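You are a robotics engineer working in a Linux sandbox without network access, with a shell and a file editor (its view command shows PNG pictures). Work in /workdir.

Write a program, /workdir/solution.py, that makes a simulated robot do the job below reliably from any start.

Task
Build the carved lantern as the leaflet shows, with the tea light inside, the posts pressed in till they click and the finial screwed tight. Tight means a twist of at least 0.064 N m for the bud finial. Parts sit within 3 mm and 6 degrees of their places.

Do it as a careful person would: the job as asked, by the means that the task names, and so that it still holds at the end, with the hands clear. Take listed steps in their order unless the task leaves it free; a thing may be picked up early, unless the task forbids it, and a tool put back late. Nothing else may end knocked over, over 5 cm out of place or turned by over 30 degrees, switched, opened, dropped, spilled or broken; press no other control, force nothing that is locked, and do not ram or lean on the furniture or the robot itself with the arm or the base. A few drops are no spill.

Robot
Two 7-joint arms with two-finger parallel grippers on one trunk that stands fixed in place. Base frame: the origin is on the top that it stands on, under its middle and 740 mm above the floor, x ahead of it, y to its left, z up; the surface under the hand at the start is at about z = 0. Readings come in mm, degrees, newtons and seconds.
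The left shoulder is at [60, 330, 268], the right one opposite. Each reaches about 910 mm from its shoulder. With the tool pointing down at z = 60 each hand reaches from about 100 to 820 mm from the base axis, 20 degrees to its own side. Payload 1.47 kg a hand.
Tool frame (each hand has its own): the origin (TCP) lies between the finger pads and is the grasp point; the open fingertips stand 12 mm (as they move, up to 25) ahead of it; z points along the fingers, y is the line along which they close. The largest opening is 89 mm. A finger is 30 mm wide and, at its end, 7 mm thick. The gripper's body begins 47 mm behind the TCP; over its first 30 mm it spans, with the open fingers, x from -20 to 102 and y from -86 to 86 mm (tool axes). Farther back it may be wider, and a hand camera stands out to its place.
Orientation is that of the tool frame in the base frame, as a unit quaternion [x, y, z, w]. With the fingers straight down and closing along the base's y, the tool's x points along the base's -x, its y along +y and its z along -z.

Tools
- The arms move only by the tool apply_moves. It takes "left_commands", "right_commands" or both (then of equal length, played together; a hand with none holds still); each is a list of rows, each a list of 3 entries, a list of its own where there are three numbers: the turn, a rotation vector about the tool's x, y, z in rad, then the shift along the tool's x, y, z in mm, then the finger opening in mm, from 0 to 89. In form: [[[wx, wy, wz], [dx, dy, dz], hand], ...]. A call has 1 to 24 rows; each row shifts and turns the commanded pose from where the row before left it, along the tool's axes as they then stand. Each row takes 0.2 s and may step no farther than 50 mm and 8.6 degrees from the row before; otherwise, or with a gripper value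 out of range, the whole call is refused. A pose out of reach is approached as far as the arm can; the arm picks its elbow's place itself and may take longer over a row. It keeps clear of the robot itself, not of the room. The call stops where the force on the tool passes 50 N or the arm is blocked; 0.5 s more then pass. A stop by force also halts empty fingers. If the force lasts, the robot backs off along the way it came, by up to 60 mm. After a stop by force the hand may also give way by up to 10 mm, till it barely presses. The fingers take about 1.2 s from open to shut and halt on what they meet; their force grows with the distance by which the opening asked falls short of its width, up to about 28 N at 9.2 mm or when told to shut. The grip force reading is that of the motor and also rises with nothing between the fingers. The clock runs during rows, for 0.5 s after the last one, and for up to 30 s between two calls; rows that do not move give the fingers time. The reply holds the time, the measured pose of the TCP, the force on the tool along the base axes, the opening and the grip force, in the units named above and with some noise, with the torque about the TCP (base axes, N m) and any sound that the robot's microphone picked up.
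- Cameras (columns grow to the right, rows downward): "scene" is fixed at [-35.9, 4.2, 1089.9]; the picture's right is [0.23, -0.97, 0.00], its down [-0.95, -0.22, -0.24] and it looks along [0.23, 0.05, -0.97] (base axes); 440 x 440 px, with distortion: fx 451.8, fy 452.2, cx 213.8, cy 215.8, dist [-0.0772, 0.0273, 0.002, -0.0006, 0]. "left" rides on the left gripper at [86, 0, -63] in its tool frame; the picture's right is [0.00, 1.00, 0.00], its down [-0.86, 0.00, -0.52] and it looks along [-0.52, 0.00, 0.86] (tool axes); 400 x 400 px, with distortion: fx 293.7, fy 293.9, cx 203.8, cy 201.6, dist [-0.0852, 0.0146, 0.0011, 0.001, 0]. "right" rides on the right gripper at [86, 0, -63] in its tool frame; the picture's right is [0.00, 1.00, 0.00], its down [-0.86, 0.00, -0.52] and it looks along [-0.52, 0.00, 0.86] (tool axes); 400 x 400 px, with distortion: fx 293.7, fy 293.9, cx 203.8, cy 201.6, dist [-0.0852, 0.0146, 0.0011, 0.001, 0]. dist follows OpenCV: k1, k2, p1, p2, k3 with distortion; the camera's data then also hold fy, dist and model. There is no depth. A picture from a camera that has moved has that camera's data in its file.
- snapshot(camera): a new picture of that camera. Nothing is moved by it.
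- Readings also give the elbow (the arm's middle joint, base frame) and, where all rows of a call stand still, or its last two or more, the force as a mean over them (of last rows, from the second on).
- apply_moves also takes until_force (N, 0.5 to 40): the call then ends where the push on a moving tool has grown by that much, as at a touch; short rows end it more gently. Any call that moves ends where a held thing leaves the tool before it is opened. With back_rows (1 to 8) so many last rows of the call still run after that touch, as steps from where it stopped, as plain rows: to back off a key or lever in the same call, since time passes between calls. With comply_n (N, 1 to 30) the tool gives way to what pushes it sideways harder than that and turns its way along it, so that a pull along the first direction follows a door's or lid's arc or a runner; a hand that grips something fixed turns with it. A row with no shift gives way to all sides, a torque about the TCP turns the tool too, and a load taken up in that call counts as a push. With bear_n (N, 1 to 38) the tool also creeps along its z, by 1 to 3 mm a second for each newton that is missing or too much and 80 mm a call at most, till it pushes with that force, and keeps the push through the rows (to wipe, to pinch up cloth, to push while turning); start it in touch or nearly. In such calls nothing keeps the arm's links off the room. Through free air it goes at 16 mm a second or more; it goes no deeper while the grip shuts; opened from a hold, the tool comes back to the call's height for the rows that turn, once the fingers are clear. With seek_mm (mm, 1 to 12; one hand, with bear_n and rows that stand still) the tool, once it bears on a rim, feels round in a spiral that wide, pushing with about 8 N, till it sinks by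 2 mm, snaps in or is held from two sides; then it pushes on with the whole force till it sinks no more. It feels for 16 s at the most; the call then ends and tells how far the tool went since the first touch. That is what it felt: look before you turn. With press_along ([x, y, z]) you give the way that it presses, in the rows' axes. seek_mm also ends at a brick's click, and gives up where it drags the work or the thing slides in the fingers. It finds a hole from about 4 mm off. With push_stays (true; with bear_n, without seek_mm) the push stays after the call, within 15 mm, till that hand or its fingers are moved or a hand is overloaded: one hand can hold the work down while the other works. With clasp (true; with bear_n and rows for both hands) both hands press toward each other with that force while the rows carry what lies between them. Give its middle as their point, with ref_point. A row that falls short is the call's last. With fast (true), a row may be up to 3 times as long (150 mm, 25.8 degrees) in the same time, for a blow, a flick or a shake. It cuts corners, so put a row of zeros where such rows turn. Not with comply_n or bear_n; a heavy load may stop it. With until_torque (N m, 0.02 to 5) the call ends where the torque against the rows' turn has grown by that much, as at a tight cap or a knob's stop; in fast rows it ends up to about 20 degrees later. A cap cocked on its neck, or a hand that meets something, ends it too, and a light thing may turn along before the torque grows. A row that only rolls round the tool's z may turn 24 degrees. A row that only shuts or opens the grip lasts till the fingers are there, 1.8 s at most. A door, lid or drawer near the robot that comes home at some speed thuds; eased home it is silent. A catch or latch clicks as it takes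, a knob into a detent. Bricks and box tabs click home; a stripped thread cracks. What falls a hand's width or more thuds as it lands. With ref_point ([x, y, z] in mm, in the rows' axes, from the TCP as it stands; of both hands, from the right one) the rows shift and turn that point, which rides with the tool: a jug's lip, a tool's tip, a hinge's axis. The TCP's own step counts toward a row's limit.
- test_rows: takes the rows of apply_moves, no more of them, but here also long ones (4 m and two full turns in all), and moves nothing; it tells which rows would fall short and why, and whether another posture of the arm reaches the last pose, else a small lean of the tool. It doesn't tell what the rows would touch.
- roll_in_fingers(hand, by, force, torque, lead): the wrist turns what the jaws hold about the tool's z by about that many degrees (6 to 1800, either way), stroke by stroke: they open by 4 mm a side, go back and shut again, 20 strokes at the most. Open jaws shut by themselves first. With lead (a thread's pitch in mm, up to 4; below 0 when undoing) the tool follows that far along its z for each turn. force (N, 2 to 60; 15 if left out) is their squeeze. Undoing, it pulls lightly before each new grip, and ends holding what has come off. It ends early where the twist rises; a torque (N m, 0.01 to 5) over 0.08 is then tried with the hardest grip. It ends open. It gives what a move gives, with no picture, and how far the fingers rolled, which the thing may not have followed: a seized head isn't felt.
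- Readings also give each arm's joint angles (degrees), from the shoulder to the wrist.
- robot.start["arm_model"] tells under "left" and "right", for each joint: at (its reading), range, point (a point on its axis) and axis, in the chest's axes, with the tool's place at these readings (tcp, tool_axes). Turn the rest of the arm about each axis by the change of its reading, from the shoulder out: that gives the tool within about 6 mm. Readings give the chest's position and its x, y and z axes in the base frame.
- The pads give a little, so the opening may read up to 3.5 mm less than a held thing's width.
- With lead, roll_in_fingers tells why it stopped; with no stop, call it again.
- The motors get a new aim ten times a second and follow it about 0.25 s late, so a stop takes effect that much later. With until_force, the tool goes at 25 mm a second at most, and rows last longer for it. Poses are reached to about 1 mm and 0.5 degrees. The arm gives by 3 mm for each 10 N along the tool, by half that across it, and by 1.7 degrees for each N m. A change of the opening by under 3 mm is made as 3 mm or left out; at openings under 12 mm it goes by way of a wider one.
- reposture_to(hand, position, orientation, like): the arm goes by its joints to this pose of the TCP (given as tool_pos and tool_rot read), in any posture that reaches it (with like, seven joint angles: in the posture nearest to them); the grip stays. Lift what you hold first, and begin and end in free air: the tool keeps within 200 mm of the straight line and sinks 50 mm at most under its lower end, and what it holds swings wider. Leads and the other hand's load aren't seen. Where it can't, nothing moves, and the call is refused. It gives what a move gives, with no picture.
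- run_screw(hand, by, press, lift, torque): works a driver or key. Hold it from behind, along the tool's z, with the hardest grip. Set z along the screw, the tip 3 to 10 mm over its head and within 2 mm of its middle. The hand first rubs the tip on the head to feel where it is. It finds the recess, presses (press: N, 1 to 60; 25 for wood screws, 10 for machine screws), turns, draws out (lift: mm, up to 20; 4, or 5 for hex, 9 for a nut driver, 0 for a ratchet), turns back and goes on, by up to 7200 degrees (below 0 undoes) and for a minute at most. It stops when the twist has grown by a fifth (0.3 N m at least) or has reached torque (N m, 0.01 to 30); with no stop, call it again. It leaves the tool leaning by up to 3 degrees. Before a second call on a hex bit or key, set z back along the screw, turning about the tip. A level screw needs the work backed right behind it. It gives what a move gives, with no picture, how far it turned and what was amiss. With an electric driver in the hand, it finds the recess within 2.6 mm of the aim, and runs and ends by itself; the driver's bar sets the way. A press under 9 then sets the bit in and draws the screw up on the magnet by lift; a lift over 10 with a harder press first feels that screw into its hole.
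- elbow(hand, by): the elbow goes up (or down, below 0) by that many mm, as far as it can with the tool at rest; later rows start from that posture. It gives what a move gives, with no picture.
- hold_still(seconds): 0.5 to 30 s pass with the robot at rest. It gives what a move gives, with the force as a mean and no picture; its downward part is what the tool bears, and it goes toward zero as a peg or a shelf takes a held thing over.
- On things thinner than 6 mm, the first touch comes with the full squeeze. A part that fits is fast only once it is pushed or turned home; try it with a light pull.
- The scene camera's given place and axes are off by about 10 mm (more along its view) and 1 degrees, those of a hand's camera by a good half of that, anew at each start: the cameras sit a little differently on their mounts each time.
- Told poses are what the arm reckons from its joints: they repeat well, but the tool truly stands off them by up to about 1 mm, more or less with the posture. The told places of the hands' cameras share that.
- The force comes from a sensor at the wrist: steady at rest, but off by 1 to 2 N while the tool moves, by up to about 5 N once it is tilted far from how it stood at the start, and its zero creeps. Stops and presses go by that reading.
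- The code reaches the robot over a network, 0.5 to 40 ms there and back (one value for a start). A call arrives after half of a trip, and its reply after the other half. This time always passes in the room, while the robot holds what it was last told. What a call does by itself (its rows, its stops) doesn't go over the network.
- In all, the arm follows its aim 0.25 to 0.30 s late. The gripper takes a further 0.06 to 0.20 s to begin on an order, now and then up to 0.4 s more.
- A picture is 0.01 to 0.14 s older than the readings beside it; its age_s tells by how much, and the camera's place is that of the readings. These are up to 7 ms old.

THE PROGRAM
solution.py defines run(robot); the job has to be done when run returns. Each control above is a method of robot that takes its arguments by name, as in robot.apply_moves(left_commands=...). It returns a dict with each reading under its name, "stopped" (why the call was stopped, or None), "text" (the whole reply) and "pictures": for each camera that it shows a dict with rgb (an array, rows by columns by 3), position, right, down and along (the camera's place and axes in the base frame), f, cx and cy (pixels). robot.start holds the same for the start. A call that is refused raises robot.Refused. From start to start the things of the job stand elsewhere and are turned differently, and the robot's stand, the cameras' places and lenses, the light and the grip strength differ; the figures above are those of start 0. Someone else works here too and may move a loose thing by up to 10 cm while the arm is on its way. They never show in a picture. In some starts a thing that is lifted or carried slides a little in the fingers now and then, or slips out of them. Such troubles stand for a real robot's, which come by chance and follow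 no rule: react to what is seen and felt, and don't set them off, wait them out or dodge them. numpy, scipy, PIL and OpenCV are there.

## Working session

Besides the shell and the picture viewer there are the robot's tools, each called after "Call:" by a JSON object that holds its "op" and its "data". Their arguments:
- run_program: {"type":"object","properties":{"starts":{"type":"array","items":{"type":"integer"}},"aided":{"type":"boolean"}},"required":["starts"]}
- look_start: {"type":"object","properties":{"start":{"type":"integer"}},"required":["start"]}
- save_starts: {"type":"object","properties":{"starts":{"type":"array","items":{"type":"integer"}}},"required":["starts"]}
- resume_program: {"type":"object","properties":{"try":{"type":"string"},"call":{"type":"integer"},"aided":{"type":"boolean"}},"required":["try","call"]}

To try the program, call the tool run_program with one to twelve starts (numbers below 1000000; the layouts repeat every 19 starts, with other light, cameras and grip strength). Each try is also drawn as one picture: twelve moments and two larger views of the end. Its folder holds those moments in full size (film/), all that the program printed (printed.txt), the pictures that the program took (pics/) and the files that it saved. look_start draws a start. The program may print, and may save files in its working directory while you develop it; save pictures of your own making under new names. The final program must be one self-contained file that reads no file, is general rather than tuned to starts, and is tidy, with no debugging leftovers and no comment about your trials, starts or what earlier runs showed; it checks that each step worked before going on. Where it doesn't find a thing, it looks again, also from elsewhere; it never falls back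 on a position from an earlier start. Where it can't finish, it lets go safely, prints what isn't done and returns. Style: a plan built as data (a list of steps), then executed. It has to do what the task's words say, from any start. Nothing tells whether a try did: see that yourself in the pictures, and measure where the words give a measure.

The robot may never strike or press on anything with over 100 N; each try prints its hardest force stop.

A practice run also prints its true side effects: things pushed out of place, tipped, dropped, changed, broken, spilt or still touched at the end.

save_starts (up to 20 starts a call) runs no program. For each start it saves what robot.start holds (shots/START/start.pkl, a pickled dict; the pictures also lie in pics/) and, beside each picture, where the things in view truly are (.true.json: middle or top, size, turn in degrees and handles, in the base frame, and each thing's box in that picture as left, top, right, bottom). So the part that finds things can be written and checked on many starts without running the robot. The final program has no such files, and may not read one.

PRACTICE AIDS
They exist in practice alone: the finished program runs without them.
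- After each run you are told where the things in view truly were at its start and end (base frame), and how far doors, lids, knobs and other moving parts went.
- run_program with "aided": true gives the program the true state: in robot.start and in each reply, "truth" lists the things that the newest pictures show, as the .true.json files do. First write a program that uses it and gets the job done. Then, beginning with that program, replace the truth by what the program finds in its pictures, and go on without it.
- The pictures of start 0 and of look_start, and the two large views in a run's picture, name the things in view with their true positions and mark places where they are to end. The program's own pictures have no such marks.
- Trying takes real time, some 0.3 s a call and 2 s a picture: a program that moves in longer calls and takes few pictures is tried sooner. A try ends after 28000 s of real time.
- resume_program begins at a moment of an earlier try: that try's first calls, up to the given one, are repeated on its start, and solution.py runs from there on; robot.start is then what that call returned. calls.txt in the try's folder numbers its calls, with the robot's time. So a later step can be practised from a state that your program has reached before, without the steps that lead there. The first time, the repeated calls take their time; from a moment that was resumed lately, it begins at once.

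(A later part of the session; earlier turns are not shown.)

```bash
cd /workdir; cat src/e_find.py src/f_calib.py src/g_bench.py
```

```text
# ---------------------------------------------------------------- finding things on the table

# Colours as log(red / green), log(blue / green) and log(green), each less that of the table.
REDWOOD, DARK_WOOD, PALE_WOOD = (0.55, -0.07, 0.0), (0.34, 0.07, -0.35), (0.29, -0.12, 0.3)
BRASS, GILT, WAX = (0.36, -0.92, 0.1), (0.37, -0.6, 0.4), (0.12, 0.12, 0.85)
MAT = (0.37, 0.35, 0.55)
COLOUR_SPREAD = (0.1, 0.16, 0.45)
TABLE_CHROMA = (-0.05, -0.23)

LEAFLET_SECTION = ((0, 0), (134, 268), (200, 268), (200, 0))      # x from its foot, and z
CLUTTER_HEIGHT = 28.0

CELL = 3.0
CELLS = np.stack(np.meshgrid(np.arange(30, 720, CELL), steps(690, CELL), indexing="ij"), axis=-1)


class Thing:
    """Something on the table. pose is None while its place is unknown."""

    def __init__(self, name, shape, colour=None, symmetry=90, rests=(np.eye(4),), rack=None):
        self.name, self.shape, self.colour = name, shape, colour
        self.symmetry = symmetry        # the turn about its axis after which it looks the same; 0 if round
        self.rests = rests              # the ways in which it can lie on the table, the usual one first
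        self.rack = rack                # the rack that is made for it
        self.racked = False             # whether it stands in that rack
        self.pose = None
        self.seat = None                # its pose on the base, once it is part of the lantern

    def alike(self, frame):
        """The poses in which it looks the same as in this one."""
        return [frame @ at(yaw=yaw) for yaw in range(0, 360, self.symmetry or 15)]

    def period(self, rest):
        """The turn on the table after which it looks the same in that rest."""
        return self.symmetry if abs(rest[2, 2]) > 0.999 else 360


def overhead(view, z):
    """The colours that the view shows at level z over the table's cells, and which cells it shows."""
    points = np.dstack([CELLS, np.full(CELLS.shape[:2], z)])
    pixels = view.project(points).astype(np.float32)
    seen = view.inside(pixels)
    seen[seen] = ~view.hidden(points[seen], view.fingers, 2)
    red, green, blue = np.log(cv2.remap(cv2.blur(view.rgb, (2, 2)), pixels, None, cv2.INTER_LINEAR) + 6).T
    colours = np.stack([red - green, blue - green, green]).T
    table = np.r_[TABLE_CHROMA, 0]
    for radius in (0.17, 0.12, 0.08, 0.08):
        bare = seen & (norm(colours[..., :2] - table[:2], axis=2) < radius)
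        table = np.median(colours[bare], axis=0) if bare.any() else table
    return colours - table, seen


def stencil(shape):
    """A filter that responds to a patch with the shape's outline."""
    outline = shape.edges[:, 1::-1] / CELL
    half = int(np.abs(outline).max()) + 6
    inner = np.zeros((2 * half + 1,) * 2, np.uint8)
    cv2.fillConvexPoly(inner, cv2.convexHull(np.rint(16 * (outline + half)).astype(np.int32)), 1, shift=4)
    ring = cv2.dilate(inner, np.ones((9, 9))) - cv2.dilate(inner, np.ones((3, 3)))
    return (inner / inner.sum() - 0.7 * ring / ring.sum()).astype(np.float32)


def patches(view, thing, rest, allowed):
    """Poses at which a patch has the thing's colour and outline, each with its likeness."""
    shape = moved(thing.shape, rest)
    colours, seen = overhead(view, min(22.0, 0.8 * shape.edges[:, 2].max()))
    likeness = seen * np.exp(-0.5 * (((colours - thing.colour) / COLOUR_SPREAD) ** 2).sum(axis=2))
    if likeness.max() < 0.5:
        return
    period = thing.period(rest)
    yaws = np.arange(0, max(1, min(period, 180)), 10)
    responses = np.stack([cv2.filter2D(likeness, -1, stencil(moved(shape, at(yaw=yaw)))) for yaw in yaws])
    best = responses.max(axis=0) * allowed
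    for _ in range(3):
        cell = np.unravel_index(best.argmax(), best.shape)
        if best[cell] < 0.17:
            return
        for yaw in np.arange(yaws[responses[:, cell[0], cell[1]].argmax()], max(period, 1), 180):
            yield at(*CELLS[cell], 0, yaw), best[cell]
        best = best * (norm(CELLS - CELLS[cell], axis=2) > 45)


def settle(views, shape, spot, others, reach, turn):
    """Fit a shape that stands level near the spot; it may be off by reach and by turn."""
    grid = (steps(reach, max(1.5, reach / 7)),) * 2 + (0, 0, 0, steps(turn, max(2, turn / 5)))
    spot = search(views, shape, spot, grid, others)
    return refine(views, shape, spot, (4, 4, 0, 0, 0, 4 if turn else 0), others)


def find(views, thing, rests, others, allowed=True):
    """The pose at which the views agree best that the thing lies in one of these rests, or None."""
    poses, scores = [], []
    for view, rest in itertools.product(views, rests):
        shape = moved(thing.shape, rest)
        for spot, likeness in patches(view, thing, rest, allowed):
            fit = settle([view], shape, spot, others, 12, 10 if thing.period(rest) else 0)
            shown = view.inside(view.project(carry(fit.pose, shape.edges[:, :3]))).mean()
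            poses.append(fit.pose @ rest)
            scores.append(fit.score * shown * min(1.0, 0.4 + likeness) * (fit.count > 15))
    if max(scores, default=0) < 0.5:
        return None
    poses, scores = np.array(poses), np.array(scores)
    alike = (norm(poses[:, None, :3, 3] - poses[:, :3, 3], axis=2) < 25) & (poses[:, :3, 2] @ poses[:, :3, 2].T > 0.9)
    votes = (alike @ scores ** 4 + scores ** 4) * (scores >= 0.5)
    print("find", thing.name, coords(poses[votes.argmax()]), scores[votes.argmax()].round(2), votes.max().round(2), (votes * ~alike[votes.argmax()]).max().round(2))  # dev
    return poses[votes.argmax()]


def share(views, test):
    """For each of the table's cells, the share of the views that show it in a colour which passes the test."""
    looks = [overhead(view, 0) for view in views]
    return sum(seen & test(colours) for colours, seen in looks) / np.maximum(sum(seen for _, seen in looks), 1)


def tinted(chroma, darkest, brightest):
    return lambda c: (norm(c[..., :2] - chroma, axis=2) < 0.2) & (darkest < c[..., 2]) & (c[..., 2] < brightest)


def scenery(views, known):
    """Bodies for what else is on the table, tents for leaflets and low blocks for the rest, and some bare spots."""
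    bare = cv2.morphologyEx(np.uint8(share(views, tinted((0, 0), -9, 0.6)) > 0), cv2.MORPH_CLOSE, np.ones((3, 3)))
    roomy = CELL * cv2.distanceTransform(bare, cv2.DIST_L2, 3) > 50
    roomy &= (np.abs(CELLS[..., 0] - 340) < 190) & (np.abs(CELLS[..., 1]) < 560)
    paper = share(views, tinted(WAX[:2], 0.35, 9))
    unknown = (bare == 0) & (share(views, tinted(MAT[:2], -9, 9)) == 0) & (np.abs(CELLS[..., 0] - 370) < 260)
    for planes, z in itertools.product(known, (10, 30)):
        unknown &= (CELLS @ planes[:, :2].T + z * planes[:, 2] + planes[:, 3]).max(axis=2) > 12
    count, labels = cv2.connectedComponents(cv2.morphologyEx(np.uint8(unknown), cv2.MORPH_OPEN, np.ones((3, 3))))
    bodies = []
    for blob in (labels == label for label in range(1, count)):
        if paper[blob].mean() > 0.4 and blob.sum() > 150:
            cells = CELLS[blob | (cv2.dilate(np.uint8(blob), np.ones((5, 13))) > 0) & (paper > 0.9)]
            (foot, right), (_, left) = cells.min(axis=0) - 2, cells.max(axis=0) + 2
            bodies += solid([(foot + x, y, z) for x, z in LEAFLET_SECTION for y in (right, left)]).solids
        elif blob.sum() > 14:
            cells = CELLS[cv2.dilate(np.uint8(blob), np.ones((5, 5))) > 0]
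            bodies += solid([np.c_[cells, np.full(len(cells), z)] for z in (0, CLUTTER_HEIGHT)]).solids
    return bodies, list(CELLS[::10, ::10][roomy[::10, ::10]])

# ---------------------------------------------------------------- camera calibration

# Wrist turn, pitch, distance and the base's place off the picture's middle.
CALIBRATION_VIEWS = ((-110, 31, 250, (70, -45)), (-110, 0, 250, (-60, -30)), (-40, -8, 270, (0, 20)),
                     (-40, 31, 250, (-75, -50)), (40, 31, 250, (0, 50)), (40, 5, 250, (70, -50)),
                     (110, -8, 270, (0, -40)), (110, 31, 250, (-70, -45)))


def solve_mount(sightings, base):
    """The camera's pose on the tool and the base's pose that agree best with all sightings.

    A sighting holds the tool's pose, the base's pose in the camera's frame and that fit's information.
    """
    top = at(z=BASE_TOP)
    arm_error = np.diag(np.array([0.3, 0.3, 0.3, 0.08, 0.08, 0.08]) ** 2)
    whiten = [inv(np.linalg.cholesky(inv(information + 1e-3 * np.eye(6)) + arm_error))
              for _, _, information in sightings]

    def poses(values):
        return MOUNT @ pose(values[:3], values[3:6]), base @ at(values[6], values[7], 0, values[8])

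    def misfit(values):
        mount, where = poses(values)
        gaps = [w @ coords(inv(tool @ mount @ seen @ top) @ where @ top)
                for w, (tool, seen, _) in zip(whiten, sightings)]
        return np.r_[np.concatenate(gaps), values / np.array([6, 6, 6, 0.7, 0.7, 0.7, 30, 30, 10])]

    result = least_squares(misfit, np.zeros(9), loss="soft_l1", f_scale=2.0)
    return (*poses(result.x), np.abs(result.fun[:-9]).max())


def sight_base(view, base, others, reach):
    grid = (steps(reach, 1.5), steps(reach, 1.5), steps(reach / 2, 8), 0, 0, steps(reach / 4, 2))
    rough = search([view], BASE, base, grid, others)
    rough = refine([view], BASE, rough, (5, 5, 10, 1, 1, 3), others, (0, 0, BASE_TOP))
    fit = refine([view], joined(MORTISES, block((-65, 65), (-65, 65), (0, BASE_TOP))), rough.pose,
                 (5, 5, 10, 3, 3, 3), others, (0, 0, BASE_TOP))
    if rough.score > 0.55 and fit.score > 0.7 and fit.count > 60:
        return view.tool, inv(view.camera) @ fit.pose, fit.information
    return None


def calibrate(hand, base, others):
    """Find the camera's true place on the hand from views of the bare base. Returns the base's pose."""
    sightings, worst, hand.mount = [], 0.0, MOUNT
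    views = CALIBRATION_VIEWS[::1 if hand.polar(hand.aim)[2] < 0 else -1]
    for twist, pitch, distance, aside in views:
        middle = carry(base, (0, 0, BASE_TOP))
        tool = hand.facing(middle, hand.outward(middle) + twist, pitch, distance, aside)
        while tool[2, 3] < 180:
            distance += 10
            tool = hand.facing(middle, hand.outward(middle) + twist, pitch, distance, aside)
        if not hand.visit(tool, 180):
            continue
        sighting = sight_base(hand.look(), base, others, 8 if len(sightings) > 2 else 20)
        if sighting:
            sightings.append(sighting)
            hand.mount, base, worst = solve_mount(sightings, base)
        print("calib", hand.side, bool(sighting), coords(inv(MOUNT) @ hand.mount), coords(base), worst)  # dev
    if len(sightings) < 5 or worst > 6:
        raise Failed(f"the {hand.side} camera could not be calibrated")
    return base



# ---------------------------------------------------------------- the table with all that is on it

SURVEY_SPOTS = ((200, 10, 50), (400, 90, 0), (400, 360, 0), (260, 520, 0))      # x, y and wrist turn, left hand
OTHER_SPOTS = ((300, 0, -40), (480, 220, 40), (230, 210, -40), (480, 480, -40), (130, 560, 0))
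SURVEY_HEIGHT = 470.0

POLE = joined(turned((55, 0), (55, 40), count=12), block((-50, 55), (-35, 35), (0, 85)),
              turned((26, 0), (26, 1200), count=12))
COLUMNS = [moved(turned((58, 0), (58, 330), count=12), at(60, y)) for y in (330, -330)]
UNSEEN = [block((-500, 1000), (660 * side, 1500 * side), (0, 270)) for side in (1, -1)]
FIXTURES = joined(POLE, *COLUMNS, *UNSEEN).solids


def lying(middle, height):
    """The pose of a part on its side, with the middle of its axis at that height over the origin."""
    return pose((middle, 0, height), (0, -90, 0))


def racked(rack, part, z):
    return joined(rack, *[moved(part, at(slot, 0, z)) for slot in RACK_SLOTS])


class Bench:
    """The hands, the things of the job and what is known of their places."""

    def __init__(self, robot):
        readings = dict(robot.start)
        self.hands = [Hand(robot, readings, side) for side in ("left", "right")]
        self.busy = min(self.hands, key=lambda hand: hand.sign * hand.aim[1, 3])
        self.base = Thing("base", joined(BASE, opening(circle(24.5, BASE_TOP, 36))), REDWOOD)
        self.base.seat = np.eye(4)
        self.cup = Thing("cup", CUP, BRASS, 0)
        self.light = Thing("tea light", LIGHT, WAX, 0)
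        self.frame = Thing("top frame", FRAME, REDWOOD)
        self.roof = Thing("roof", ROOF, DARK_WOOD)
        self.finial = Thing("finial", FINIAL, GILT, 0, (lying(22.5, 14.5), np.eye(4)))
        self.post_rack = Thing("post rack", racked(POST_RACK, POST, POST_FOOT), PALE_WOOD, 180)
        self.panel_rack = Thing("panel rack", racked(PANEL_RACK, PANEL, PANEL_FOOT), PALE_WOOD, 180)
        self.posts = [Thing("post", POST, REDWOOD, 90, (lying(POST_LENGTH / 2, 11),), self.post_rack) for _ in RACK_SLOTS]
        self.panels = [Thing("panel", PANEL, PALE_WOOD, 180, (lying(PANEL_HEIGHT / 2, 3),), self.panel_rack)
                       for _ in RACK_SLOTS]
        self.slots = {}                 # for each rack, the poses of the parts in it
        self.racks = self.post_rack, self.panel_rack
        self.lantern = [self.base]      # the parts that are put together, in their order
        self.things = [self.base, self.frame, self.roof, self.panel_rack, self.post_rack, self.cup, self.light,
                       self.finial, *self.posts, *self.panels]
        self.scenery = []               # bodies for whatever else is on the table
        self.spots = []                 # places where something can be set down
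        self.tried = defaultdict(list)  # for each hand, the poses that it has tried in the present step

    def solids(self, *but):
        """The bodies of all things whose places are known, but those named."""
        return [body for thing in self.things if thing.pose is not None and thing not in but
                for body in moved(thing.shape, thing.pose).solids]

    def park(self, hand):
        if norm(hand.aim[:3, 3] - hand.home[:3, 3]) > 10:
            hand.go(hand.home, HIGH)

    def use(self, hand):
        """Make room for this hand."""
        self.park(self.hands[hand is self.hands[0]])
        self.busy = hand

    def look_down(self, hand, spot, twist=0.0):
        """A picture straight down on a spot of the table, in a list that is empty if the hand can't get there."""
        tool = hand.facing((*spot, 0), hand.outward((*spot, 0)) + twist * hand.sign, 31, SURVEY_HEIGHT)
        self.use(hand)
        return [hand.look()] if hand.visit(tool, HIGH + 100 * bool(hand.load)) else []

    def overview(self, spots):
        """Pictures of the whole table, by each hand on its own side."""
        views = []
        for hand in sorted(self.hands, key=lambda h: h is not self.busy):
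            for x, y, twist in spots[::-1 if hand.sign * hand.aim[1, 3] > 400 else 1]:
                views += self.look_down(hand, (x, y * hand.sign), twist)
        return views

    def lookouts(self, spot=None):
        """Sets of pictures in which to look for something: first above the spot, then all over the table."""
        if spot is not None:
            hand = min(self.hands, key=lambda h: abs(norm(h.shoulder - spot) - 330) + 1000 * bool(h.load))
            yield self.look_down(hand, spot, -50) + self.look_down(hand, spot, 50)
        for spots in SURVEY_SPOTS, OTHER_SPOTS:
            yield self.overview(spots)

    def locate(self, thing, spot=None):
        """Find a loose thing anew, beginning at the spot."""
        thing.pose = None
        for views in self.lookouts(spot):
            thing.pose = find(views, thing, thing.rests, self.solids())
            if thing.pose is not None:
                return
        raise Failed(f"the {thing.name} is nowhere to be seen")

    def locate_lantern(self):
        """Find the lantern anew, near where it stood."""
        parts = self.lantern
        shape = joined(*[moved(part.shape, part.seat) for part in parts])
        for views in self.lookouts(self.base.pose[:2, 3]):
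            views = sorted(views, key=lambda view: norm(view.eye - self.base.pose[:3, 3]))[:2]
            others = self.solids(*parts)
            spot = search(views[:1], shape, self.base.pose, (steps(114, 3), steps(114, 3), 0, 0, 0, steps(45, 3)), others)
            fit = settle(views, shape, spot, others, 4, 4)
            print("lantern", coords(fit.pose), fit.score, fit.count)  # dev
            if fit.score > 0.5:
                for part in parts:
                    part.pose = fit.pose @ part.seat
                return
        raise Failed("the lantern is nowhere to be seen")

    def find_all(self, things, views, lookouts):
        """Find the things in the views, adding more views for as long as one of them is missing."""
        for more in itertools.chain([[]], lookouts):
            views += more
            for thing in things:
                thing.pose = find(views, thing, thing.rests[:1], self.solids(thing))
            missing = [thing.name for thing in things if thing.pose is None]
            if not missing:
                return
        raise Failed(f"the {missing[0]} is nowhere to be seen")

    def survey(self):
        """Find the base, calibrate both cameras on it, and find everything else."""
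        views, lookouts = [], self.lookouts()
        for thing in self.things:
            thing.pose = None
        self.find_all([self.base], views, lookouts)
        for rack in self.racks:
            rack.pose = find(views, rack, rack.rests, ())
        for hand in sorted(self.hands, key=lambda h: h is not self.busy):
            self.use(hand)
            self.base.pose = calibrate(hand, self.base.pose, self.solids(self.base))
        self.find_all([self.frame, self.roof, *self.racks, self.cup, self.light, self.finial], views, lookouts)
        for rack, shape, parts, z in ((self.post_rack, POST_RACK, self.posts, POST_FOOT),
                                      (self.panel_rack, PANEL_RACK, self.panels, PANEL_FOOT)):
            rack.pose = settle(views, rack.shape, rack.pose, self.solids(rack), 3, 2).pose
            rack.shape, self.slots[rack] = shape, [at(slot, 0, z) for slot in RACK_SLOTS]
            for part, slot in zip(parts, self.slots[rack]):
                part.pose, part.racked = rack.pose @ slot, True
        self.scenery, self.spots = scenery(views, self.solids() + FIXTURES)
```

```bash
cd /workdir; cat src/h_job.py
```

```text
# ---------------------------------------------------------------- handling the parts

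# pose: the tool in the thing's frame; opening: of the fingers before they shut; width: of what they then hold;
# back: how far behind the grip the hand pauses for a look.
Grip = namedtuple("Grip", "pose opening width back")

# How a part goes into a seat. entry: how far above its seat it can first meet a rim; inside: the height under
# which it is past that rim; forces: with which it is lowered home, one after the other; standoff: how far the hand
# stands back to look past the part.
Entry = namedtuple("Entry", "entry inside forces standoff")

# grips: by which a part is put into one of the seats on its support; spare: further grips, for turning it over.
Fitting = namedtuple("Fitting", "grips spare seats entry")

# A hand takes the thing from the pose start by the grip, and puts it at the pose goal.
Carry = namedtuple("Carry", "hand thing grip start goal final")

# Sideways offsets with which a part is offered to its place, one for each attempt.
OFFERS = ((0, 0), (0, 0), (0.8, 0), (0, 0.8), (-0.8, 0), (0, -0.8), (1.5, 1.5), (-1.5, -1.5), (1.5, -1.5), (-1.5, 1.5))
SLIDE_ROOM = 42.0       # kept free under a held part between two looks, as it may slide down in the fingers
SEATED = 2.2            # a part stands no higher than this above its seat
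RACKING = Entry(18, 10, (4,), 0)
DETOUR = 6.0            # the cost of setting a part down on its way


class Handling(Bench):
    """Reaching for things, taking them and putting them somewhere."""

    # ------------------------------------------------------------ room and reach

    def room(self, points, solids, limit=25.0):
        """The least distance, up to the limit, from the points to the solids, the robot's stand and the scenery."""
        least, low, high = limit, points.min(axis=0), points.max(axis=0)
        for planes in solids + FIXTURES + self.scenery:
            gaps = np.minimum(planes[:, :3] * low, planes[:, :3] * high).sum(axis=1) + planes[:, 3]
            if gaps.max() < least:
                side = planes[gaps.argmax()]
                near = points[points @ side[:3] + side[3] < least]
                least = (planes[:, :3] @ near.T + planes[:, 3:]).max(axis=0).min(initial=least)
        return least

    def strain(self, hand, tool, opening):
        """How awkward it is for the arm to come down to this pose of the tool; infinite where it can't."""
        if tool[2, 2] > -0.45 or (hand_points(round(opening)) @ tool[2, :3]).min() + tool[2, 3] < 0.8:
            return math.inf
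        if not hand.can_hold(tool):
            return math.inf
        posture = hand.posture(tool)
        tried = sum(norm(coords(inv(tool) @ other) / (10, 10, 10, 25, 25, 25)) < 1 for other in self.tried[hand.side])
        return ((posture.joints[6] / 120) ** 4 + (posture.joints[4] / 60) ** 2 + (posture.span / 450) ** 4
                + (FOLDED / posture.span) ** 4 + lean_of(tool @ DOWN) / 8 + 3 * tried)

    def squeeze(self, hand, tool, opening, solids):
        """How tight it is for the hand to come down to this pose; infinite where it would touch something."""
        points, arm = carry(tool, hand_points(round(opening))), hand.arm(tool)
        if arm[:, 2].min() < 15 or self.room(arm, solids, 20.0) < 20:
            return math.inf
        shifts = (0, 0, 0), (0, 0, 30), (0, 0, 90), -55 * tool[:3, 2]
        room = self.room(np.vstack([points + shift for shift in shifts]), solids, 20.0)
        return ((20 - room) / 8) ** 2 if room > 4 else math.inf

    def approach(self, hand, thing, place, grip, opening, solids):
        """The least cost of holding the thing at that place by that grip, and the thing's pose for it."""
        least, best = math.inf, None
        options = [(self.strain(hand, frame @ grip.pose, opening), frame) for frame in thing.alike(place)]
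        for cost, frame in sorted(options, key=lambda option: option[0]):
            if cost < least:
                cost += self.squeeze(hand, frame @ grip.pose, opening, solids)
            if cost < least:
                least, best = cost, frame
        return least, best

    # ------------------------------------------------------------ planning a carry

    def stops(self, thing, rests):
        """Poses at which the thing can be set down: in its rack, or in these rests on open spots of the table."""
        solids, chosen = self.solids(thing), []

        def merit(spot):
            room = self.room(np.array([(*spot, z) for z in (5.0, 60.0, 120.0)]), solids, 110.0)
            return room + min(norm(spot - self.base.pose[:2, 3]) - 240, 0) - 0.1 * norm(spot - (350, 0))

        for spot in sorted(self.spots, key=merit, reverse=True):
            if len(chosen) < 10 and all(norm(spot - other) > 100 for other in chosen):
                chosen.append(spot)
        places = [at(*spot, 0, yaw) @ rest for spot in chosen for rest in rests
                  for yaw in range(0, max(thing.period(rest), 1), 30)]
        places = [place for place in places if self.room(carry(place, thing.shape.edges[:, :3]), solids) > 20]
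        return places + self.vacant([thing.rack.pose @ slot for slot in self.slots.get(thing.rack, ())])

    def vacant(self, places):
        taken = np.array([thing.pose[:3, 3] for thing in self.things if thing.pose is not None])
        return [place for place in places if norm(taken - place[:3, 3], axis=1).min() > 3]

    def crowding(self, thing, place):
        """How much the thing, put there, would be in the way of picking up the others."""
        return sum((110 / max(30.0, norm(other.pose[:2, 3] - place[:2, 3]))) ** 4 for other in self.things
                   if other is not thing and other.pose is not None and other not in self.racks and not other.racked)

    def plan(self, things, fitting, goals):
        """The first carry of the easiest way to bring one of the things, all of a kind, to one of the goals.

        Where no single carry does that, the thing is set down on the way, up to three times.
        """
        ways = list(itertools.product(self.hands, fitting.grips + fitting.spare))
        load = self.busy.load

        def table(thing, places, final=False):
            solids = self.solids(thing)
            cells = [self.approach(hand, thing, place, grip, grip.width + 16 if final else grip.opening, solids)
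                     if not final or any(grip is other for other in fitting.grips) else (math.inf, None)
                     for place in places for hand, grip in ways]
            return np.reshape([cost for cost, _ in cells], (-1, len(ways))), [frame for _, frame in cells]

        def stack(*tables):
            return np.vstack([costs for costs, _ in tables]), [frame for _, frames in tables for frame in frames]

        if load:
            things = [load]
            held = [0 if hand is self.busy and grip is hand.hold else math.inf for hand, grip in ways]
            picks, starts = np.array([held]), [None] * len(ways)
        else:
            picks, starts = stack(*[table(thing, [thing.pose]) for thing in things])
        picks = picks + [0.5 * (hand is not self.busy) for hand, _ in ways]
        thing = things[picks.min(axis=1).argmin()]
        ends, frames = table(thing, goals, True)
        upright = [rest for rest in thing.rests if rest[2, 2] > 0.999]
        for rests, rounds in (upright, 1), (thing.rests, 3):
            if (picks.min(axis=0) + ends.min(axis=0)).min() == math.inf and picks.min() < math.inf:
                places = self.stops(thing, rests)
                costs, poses = table(thing, places)
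                extra = DETOUR + np.array([self.crowding(thing, place) for place in places])
                for _ in range(rounds):
                    onward = extra + (costs + ends.min(axis=0)).min(axis=1)
                    ends, frames = stack((ends, frames), (costs + onward[:, None], poses))
        totals = picks.min(axis=0) + ends.min(axis=0)
        if totals.min() == math.inf:
            raise NoWay(f"there is no way to carry the {thing.name}")
        way = totals.argmin()
        pick, end = picks[:, way].argmin(), ends[:, way].argmin()
        hand, grip = ways[way]
        print("plan", thing.name, hand.side, totals.min().round(2), load or hand.posture(starts[pick * len(ways) + way] @ grip.pose).joints.round(), hand.posture(frames[end * len(ways) + way] @ grip.pose).joints.round())  # dev
        return Carry(hand, things[pick], grip, starts[pick * len(ways) + way], frames[end * len(ways) + way],
                     end < len(goals))

    def travel(self, hand, goal):
        """Take the hand to the goal, over everything that is on the table."""
        solids = self.solids()
        tallest = max(carry(t.pose, t.shape.edges[:, :3])[:, 2].max() for t in self.things if t.pose is not None)
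        hang = max(tool[2, 3] - points(tool)[:, 2].min() for tool in (hand.aim, goal) for points in (hand.outline, hand.arm))
        for height in tallest + hang + (SLIDE_ROOM if hand.load else 25) + np.array([0, 45, 105]):
            poses = [tool for tool in hand.across(goal, height) if tool[2, 3] > height - 1]
            if all(self.room(points(tool), solids) > 10 for tool in poses for points in (hand.outline, hand.arm)):
                break
        hand.go(goal, height)

    # ------------------------------------------------------------ looking

    def cover(self, hand, view, *but):
        """The solids that may hide something in the view."""
        load = moved(hand.load.shape, view.tool @ hand.held).solids if hand.load else []
        return self.solids(*but) + load

    def sight(self, hand, view, things, reach):
        """Fit things that stand together to the view and correct their poses. Returns how far off they were."""
        lead = things[0]
        spot = at(*carry(lead.pose, lead.shape.edges[:, :3]).mean(axis=0)[:2])
        shape = joined(*[moved(thing.shape, inv(spot) @ thing.pose) for thing in things])
        turns = lead.symmetry or lean_of(lead.pose) > 30
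        grid = (steps(reach, 1.5), steps(reach, 1.5), 0, 0, 0, steps(reach, 1.5) if turns else 0)
        print("sight", lead.name, end="")  # dev
        fit = follow([view], shape, spot, (0.8, 0.8, 0.3, 0, 0, 0.5 * bool(turns)), grid,
                     self.cover(hand, view, *things))
        if fit.score < 0.33 or fit.count < 15:
            raise Moved(lead)
        for thing in things:
            thing.pose = fit.pose @ inv(spot) @ thing.pose
        return norm(fit.pose[:2, 3] - spot[:2, 3]) + 0.3 * abs(yaw_of(fit.pose))

    def sight_load(self, hand, view):
        """Fit the held thing to the view: it may have slid and tipped between the fingers. Returns how far it slid."""
        shape, tips = moved(hand.load.shape, hand.held), bool(hand.load.symmetry)
        slack = np.array([0.5, 0.3, 0.4, 0.2 * tips, 0.3 * tips, 0.3 * tips])
        grid = (steps(5, 1), 0, steps(8, 1), 0, steps(18, 1.5) if tips else 0, 0)
        overlap = fingertip(hand.width) - shape.edges[:, 2].min()
        print("load", end="")  # dev
        best = follow([view], shape, view.tool, slack, grid)
        for slide in np.arange(13, min(overlap, SLIDE_ROOM + 10), 13):
            fit = refine([view], shape, search([view], shape, view.tool @ at(z=slide), grid), 3.0 * (slack > 0))
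            print("   slide", slide, coords(inv(view.tool) @ fit.pose), round(fit.score, 2), fit.count)  # dev
            best = fit if fit.score > best.score + 0.1 else best
        change = inv(view.tool) @ best.pose
        hand.held = change @ hand.held
        return norm(change[:3, 3])

    def rise(self, hand, thing):
        """How far above its pose the thing shows; infinite if it doesn't show there."""
        view = hand.look()
        print("rise", thing.name, end="")  # dev
        fit = follow([view], thing.shape, thing.pose, (0.6, 0.6, 1, 0, 0, 0.5 * bool(thing.symmetry)),
                     (0, 0, np.arange(-2.0, 25), 0, 0, 0), self.cover(hand, view, thing))
        return fit.pose[2, 3] - thing.pose[2, 3] if fit.score > 0.33 else math.inf

    # ------------------------------------------------------------ taking and placing

    def take(self, hand, thing, grip):
        """Pick the thing up."""
        hand.opening, reach = grip.opening, 1.5 if thing.racked else 6
        self.tried[hand.side].append(thing.pose @ grip.pose)
        self.travel(hand, thing.pose @ grip.pose @ at(z=-grip.back))
        if self.sight(hand, hand.look(), [thing], reach) > 6:
            raise Moved(thing)
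        goal = thing.pose @ grip.pose
        hand.line(goal @ at(z=8 - grip.back))
        try:
            if hand.ease(goal, 5, 8) or self.sight(hand, hand.look(), [thing], reach) > 3:
                raise Moved(thing)
            hand.grip(0)
            if abs(hand.width - grip.width) > 4:
                hand.grip(grip.opening)
                raise Moved(thing)
        except Moved:
            hand.line(goal @ at(z=-grip.back))
            raise
        before = inv(hand.tool) @ thing.pose
        if not thing.racked:
            self.spots.append(carry(thing.pose, thing.shape.edges[:, :3]).mean(axis=0)[:2])
        hand.load, hand.hold, hand.held = thing, grip, at(y=-(before @ grip.pose)[1, 3]) @ before
        thing.pose, thing.racked = None, False
        hand.heard = ""
        hand.line(hand.lifted(25), 8)

    def offer(self, hand, support, seat, way):
        """Lower the held part into its seat on the support, the first of some things that stand together.

        Returns the height above the seat at which it stopped.
        """
        def tool_for(height, offset=(0, 0), standoff=0.0):
            return support[0].pose @ seat @ at(*offset, height) @ inv(hand.held) @ at(-standoff)

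        def height():
            print("  at", coords(inv(support[0].pose @ seat) @ hand.tool @ hand.held))  # dev
            return (inv(support[0].pose @ seat) @ hand.tool @ hand.held)[2, 3]

        def look(reach):
            view = hand.look()
            self.sight_load(hand, view)
            self.sight(hand, view, support, reach)

        clear = way.entry + (25 if way.standoff else SLIDE_ROOM)
        self.tried[hand.side].append(tool_for(0))
        self.travel(hand, tool_for(clear, standoff=way.standoff))
        look(9)
        for number, offset in enumerate(OFFERS):
            if not way.standoff:
                hand.ease(tool_for(way.entry + 7), 4)
                look(3)
            elif number:
                hand.line(tool_for(clear), 12)
                hand.line(tool_for(clear, standoff=way.standoff), 25)
                look(3)
            hand.line(tool_for(clear if way.standoff else way.entry + 7, offset), 12)
            print("offer", offset)  # dev
            if not hand.ease(tool_for(way.entry + 2, offset), 4):
                if not hand.ease(tool_for(way.inside - 3, offset), 3, 1.0):
                    break
            if self.sight_load(hand, hand.look()) < 2:
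                if height() > way.inside:
                    hand.bear(5)
                if height() > way.inside:
                    hand.bear(5, seek_mm=2)
            if height() < way.inside:
                break
            hand.line(hand.lifted(6))
        else:
            raise Failed(f"the {hand.load.name} does not go into its place")
        for force in way.forces:
            hand.lower(max(height(), 0) + 4, force, 3.0)
            if height() < SEATED:
                break
        return height()

    def let_go(self, hand, opening):
        hand.load.pose, hand.load = hand.tool @ hand.held, None
        hand.grip(opening)

    def set_down(self, hand, goal):
        """Set the held thing down, in its rack or on the table."""
        thing, rack = hand.load, hand.load.rack
        thing.racked = bool(rack) and lean_of(goal) < 45
        if thing.racked:
            self.offer(hand, [rack], inv(rack.pose) @ goal, RACKING)
        else:
            self.tried[hand.side].append(goal @ inv(hand.held))
            self.travel(hand, at(z=SLIDE_ROOM) @ goal @ inv(hand.held))
            self.sight_load(hand, hand.look())
            if not hand.ease(at(z=4) @ goal @ inv(hand.held), 4):
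                hand.lower(9, 2, 1.0)
        print("set down", coords(inv(goal) @ hand.tool @ hand.held))  # dev
        self.let_go(hand, hand.hold.opening)
        thing.pose = goal if thing.racked else placed(goal, (*thing.pose[:2, 3], goal[2, 3]))
        hand.line(hand.aim @ at(z=-hand.hold.back), 10)

    def fetch(self, parts, fitting, goals, ready_only=False):
        """Take one of the parts in a grip that fits one of the goals. Returns that last carry, still to be done."""
        for _ in range(5):
            for part in parts:
                if part.pose is None and part is not self.busy.load:
                    self.locate(part)
            move = self.plan(parts, fitting, goals)
            if move.final and ready_only:
                return move
            self.use(move.hand)
            if move.hand.load is None:
                move.thing.pose = move.start
                self.take(move.hand, move.thing, move.grip)
            if move.final:
                return move
            self.set_down(move.hand, move.goal)
        raise NoWay(f"the {parts[0].name} does not come to lie well")
```

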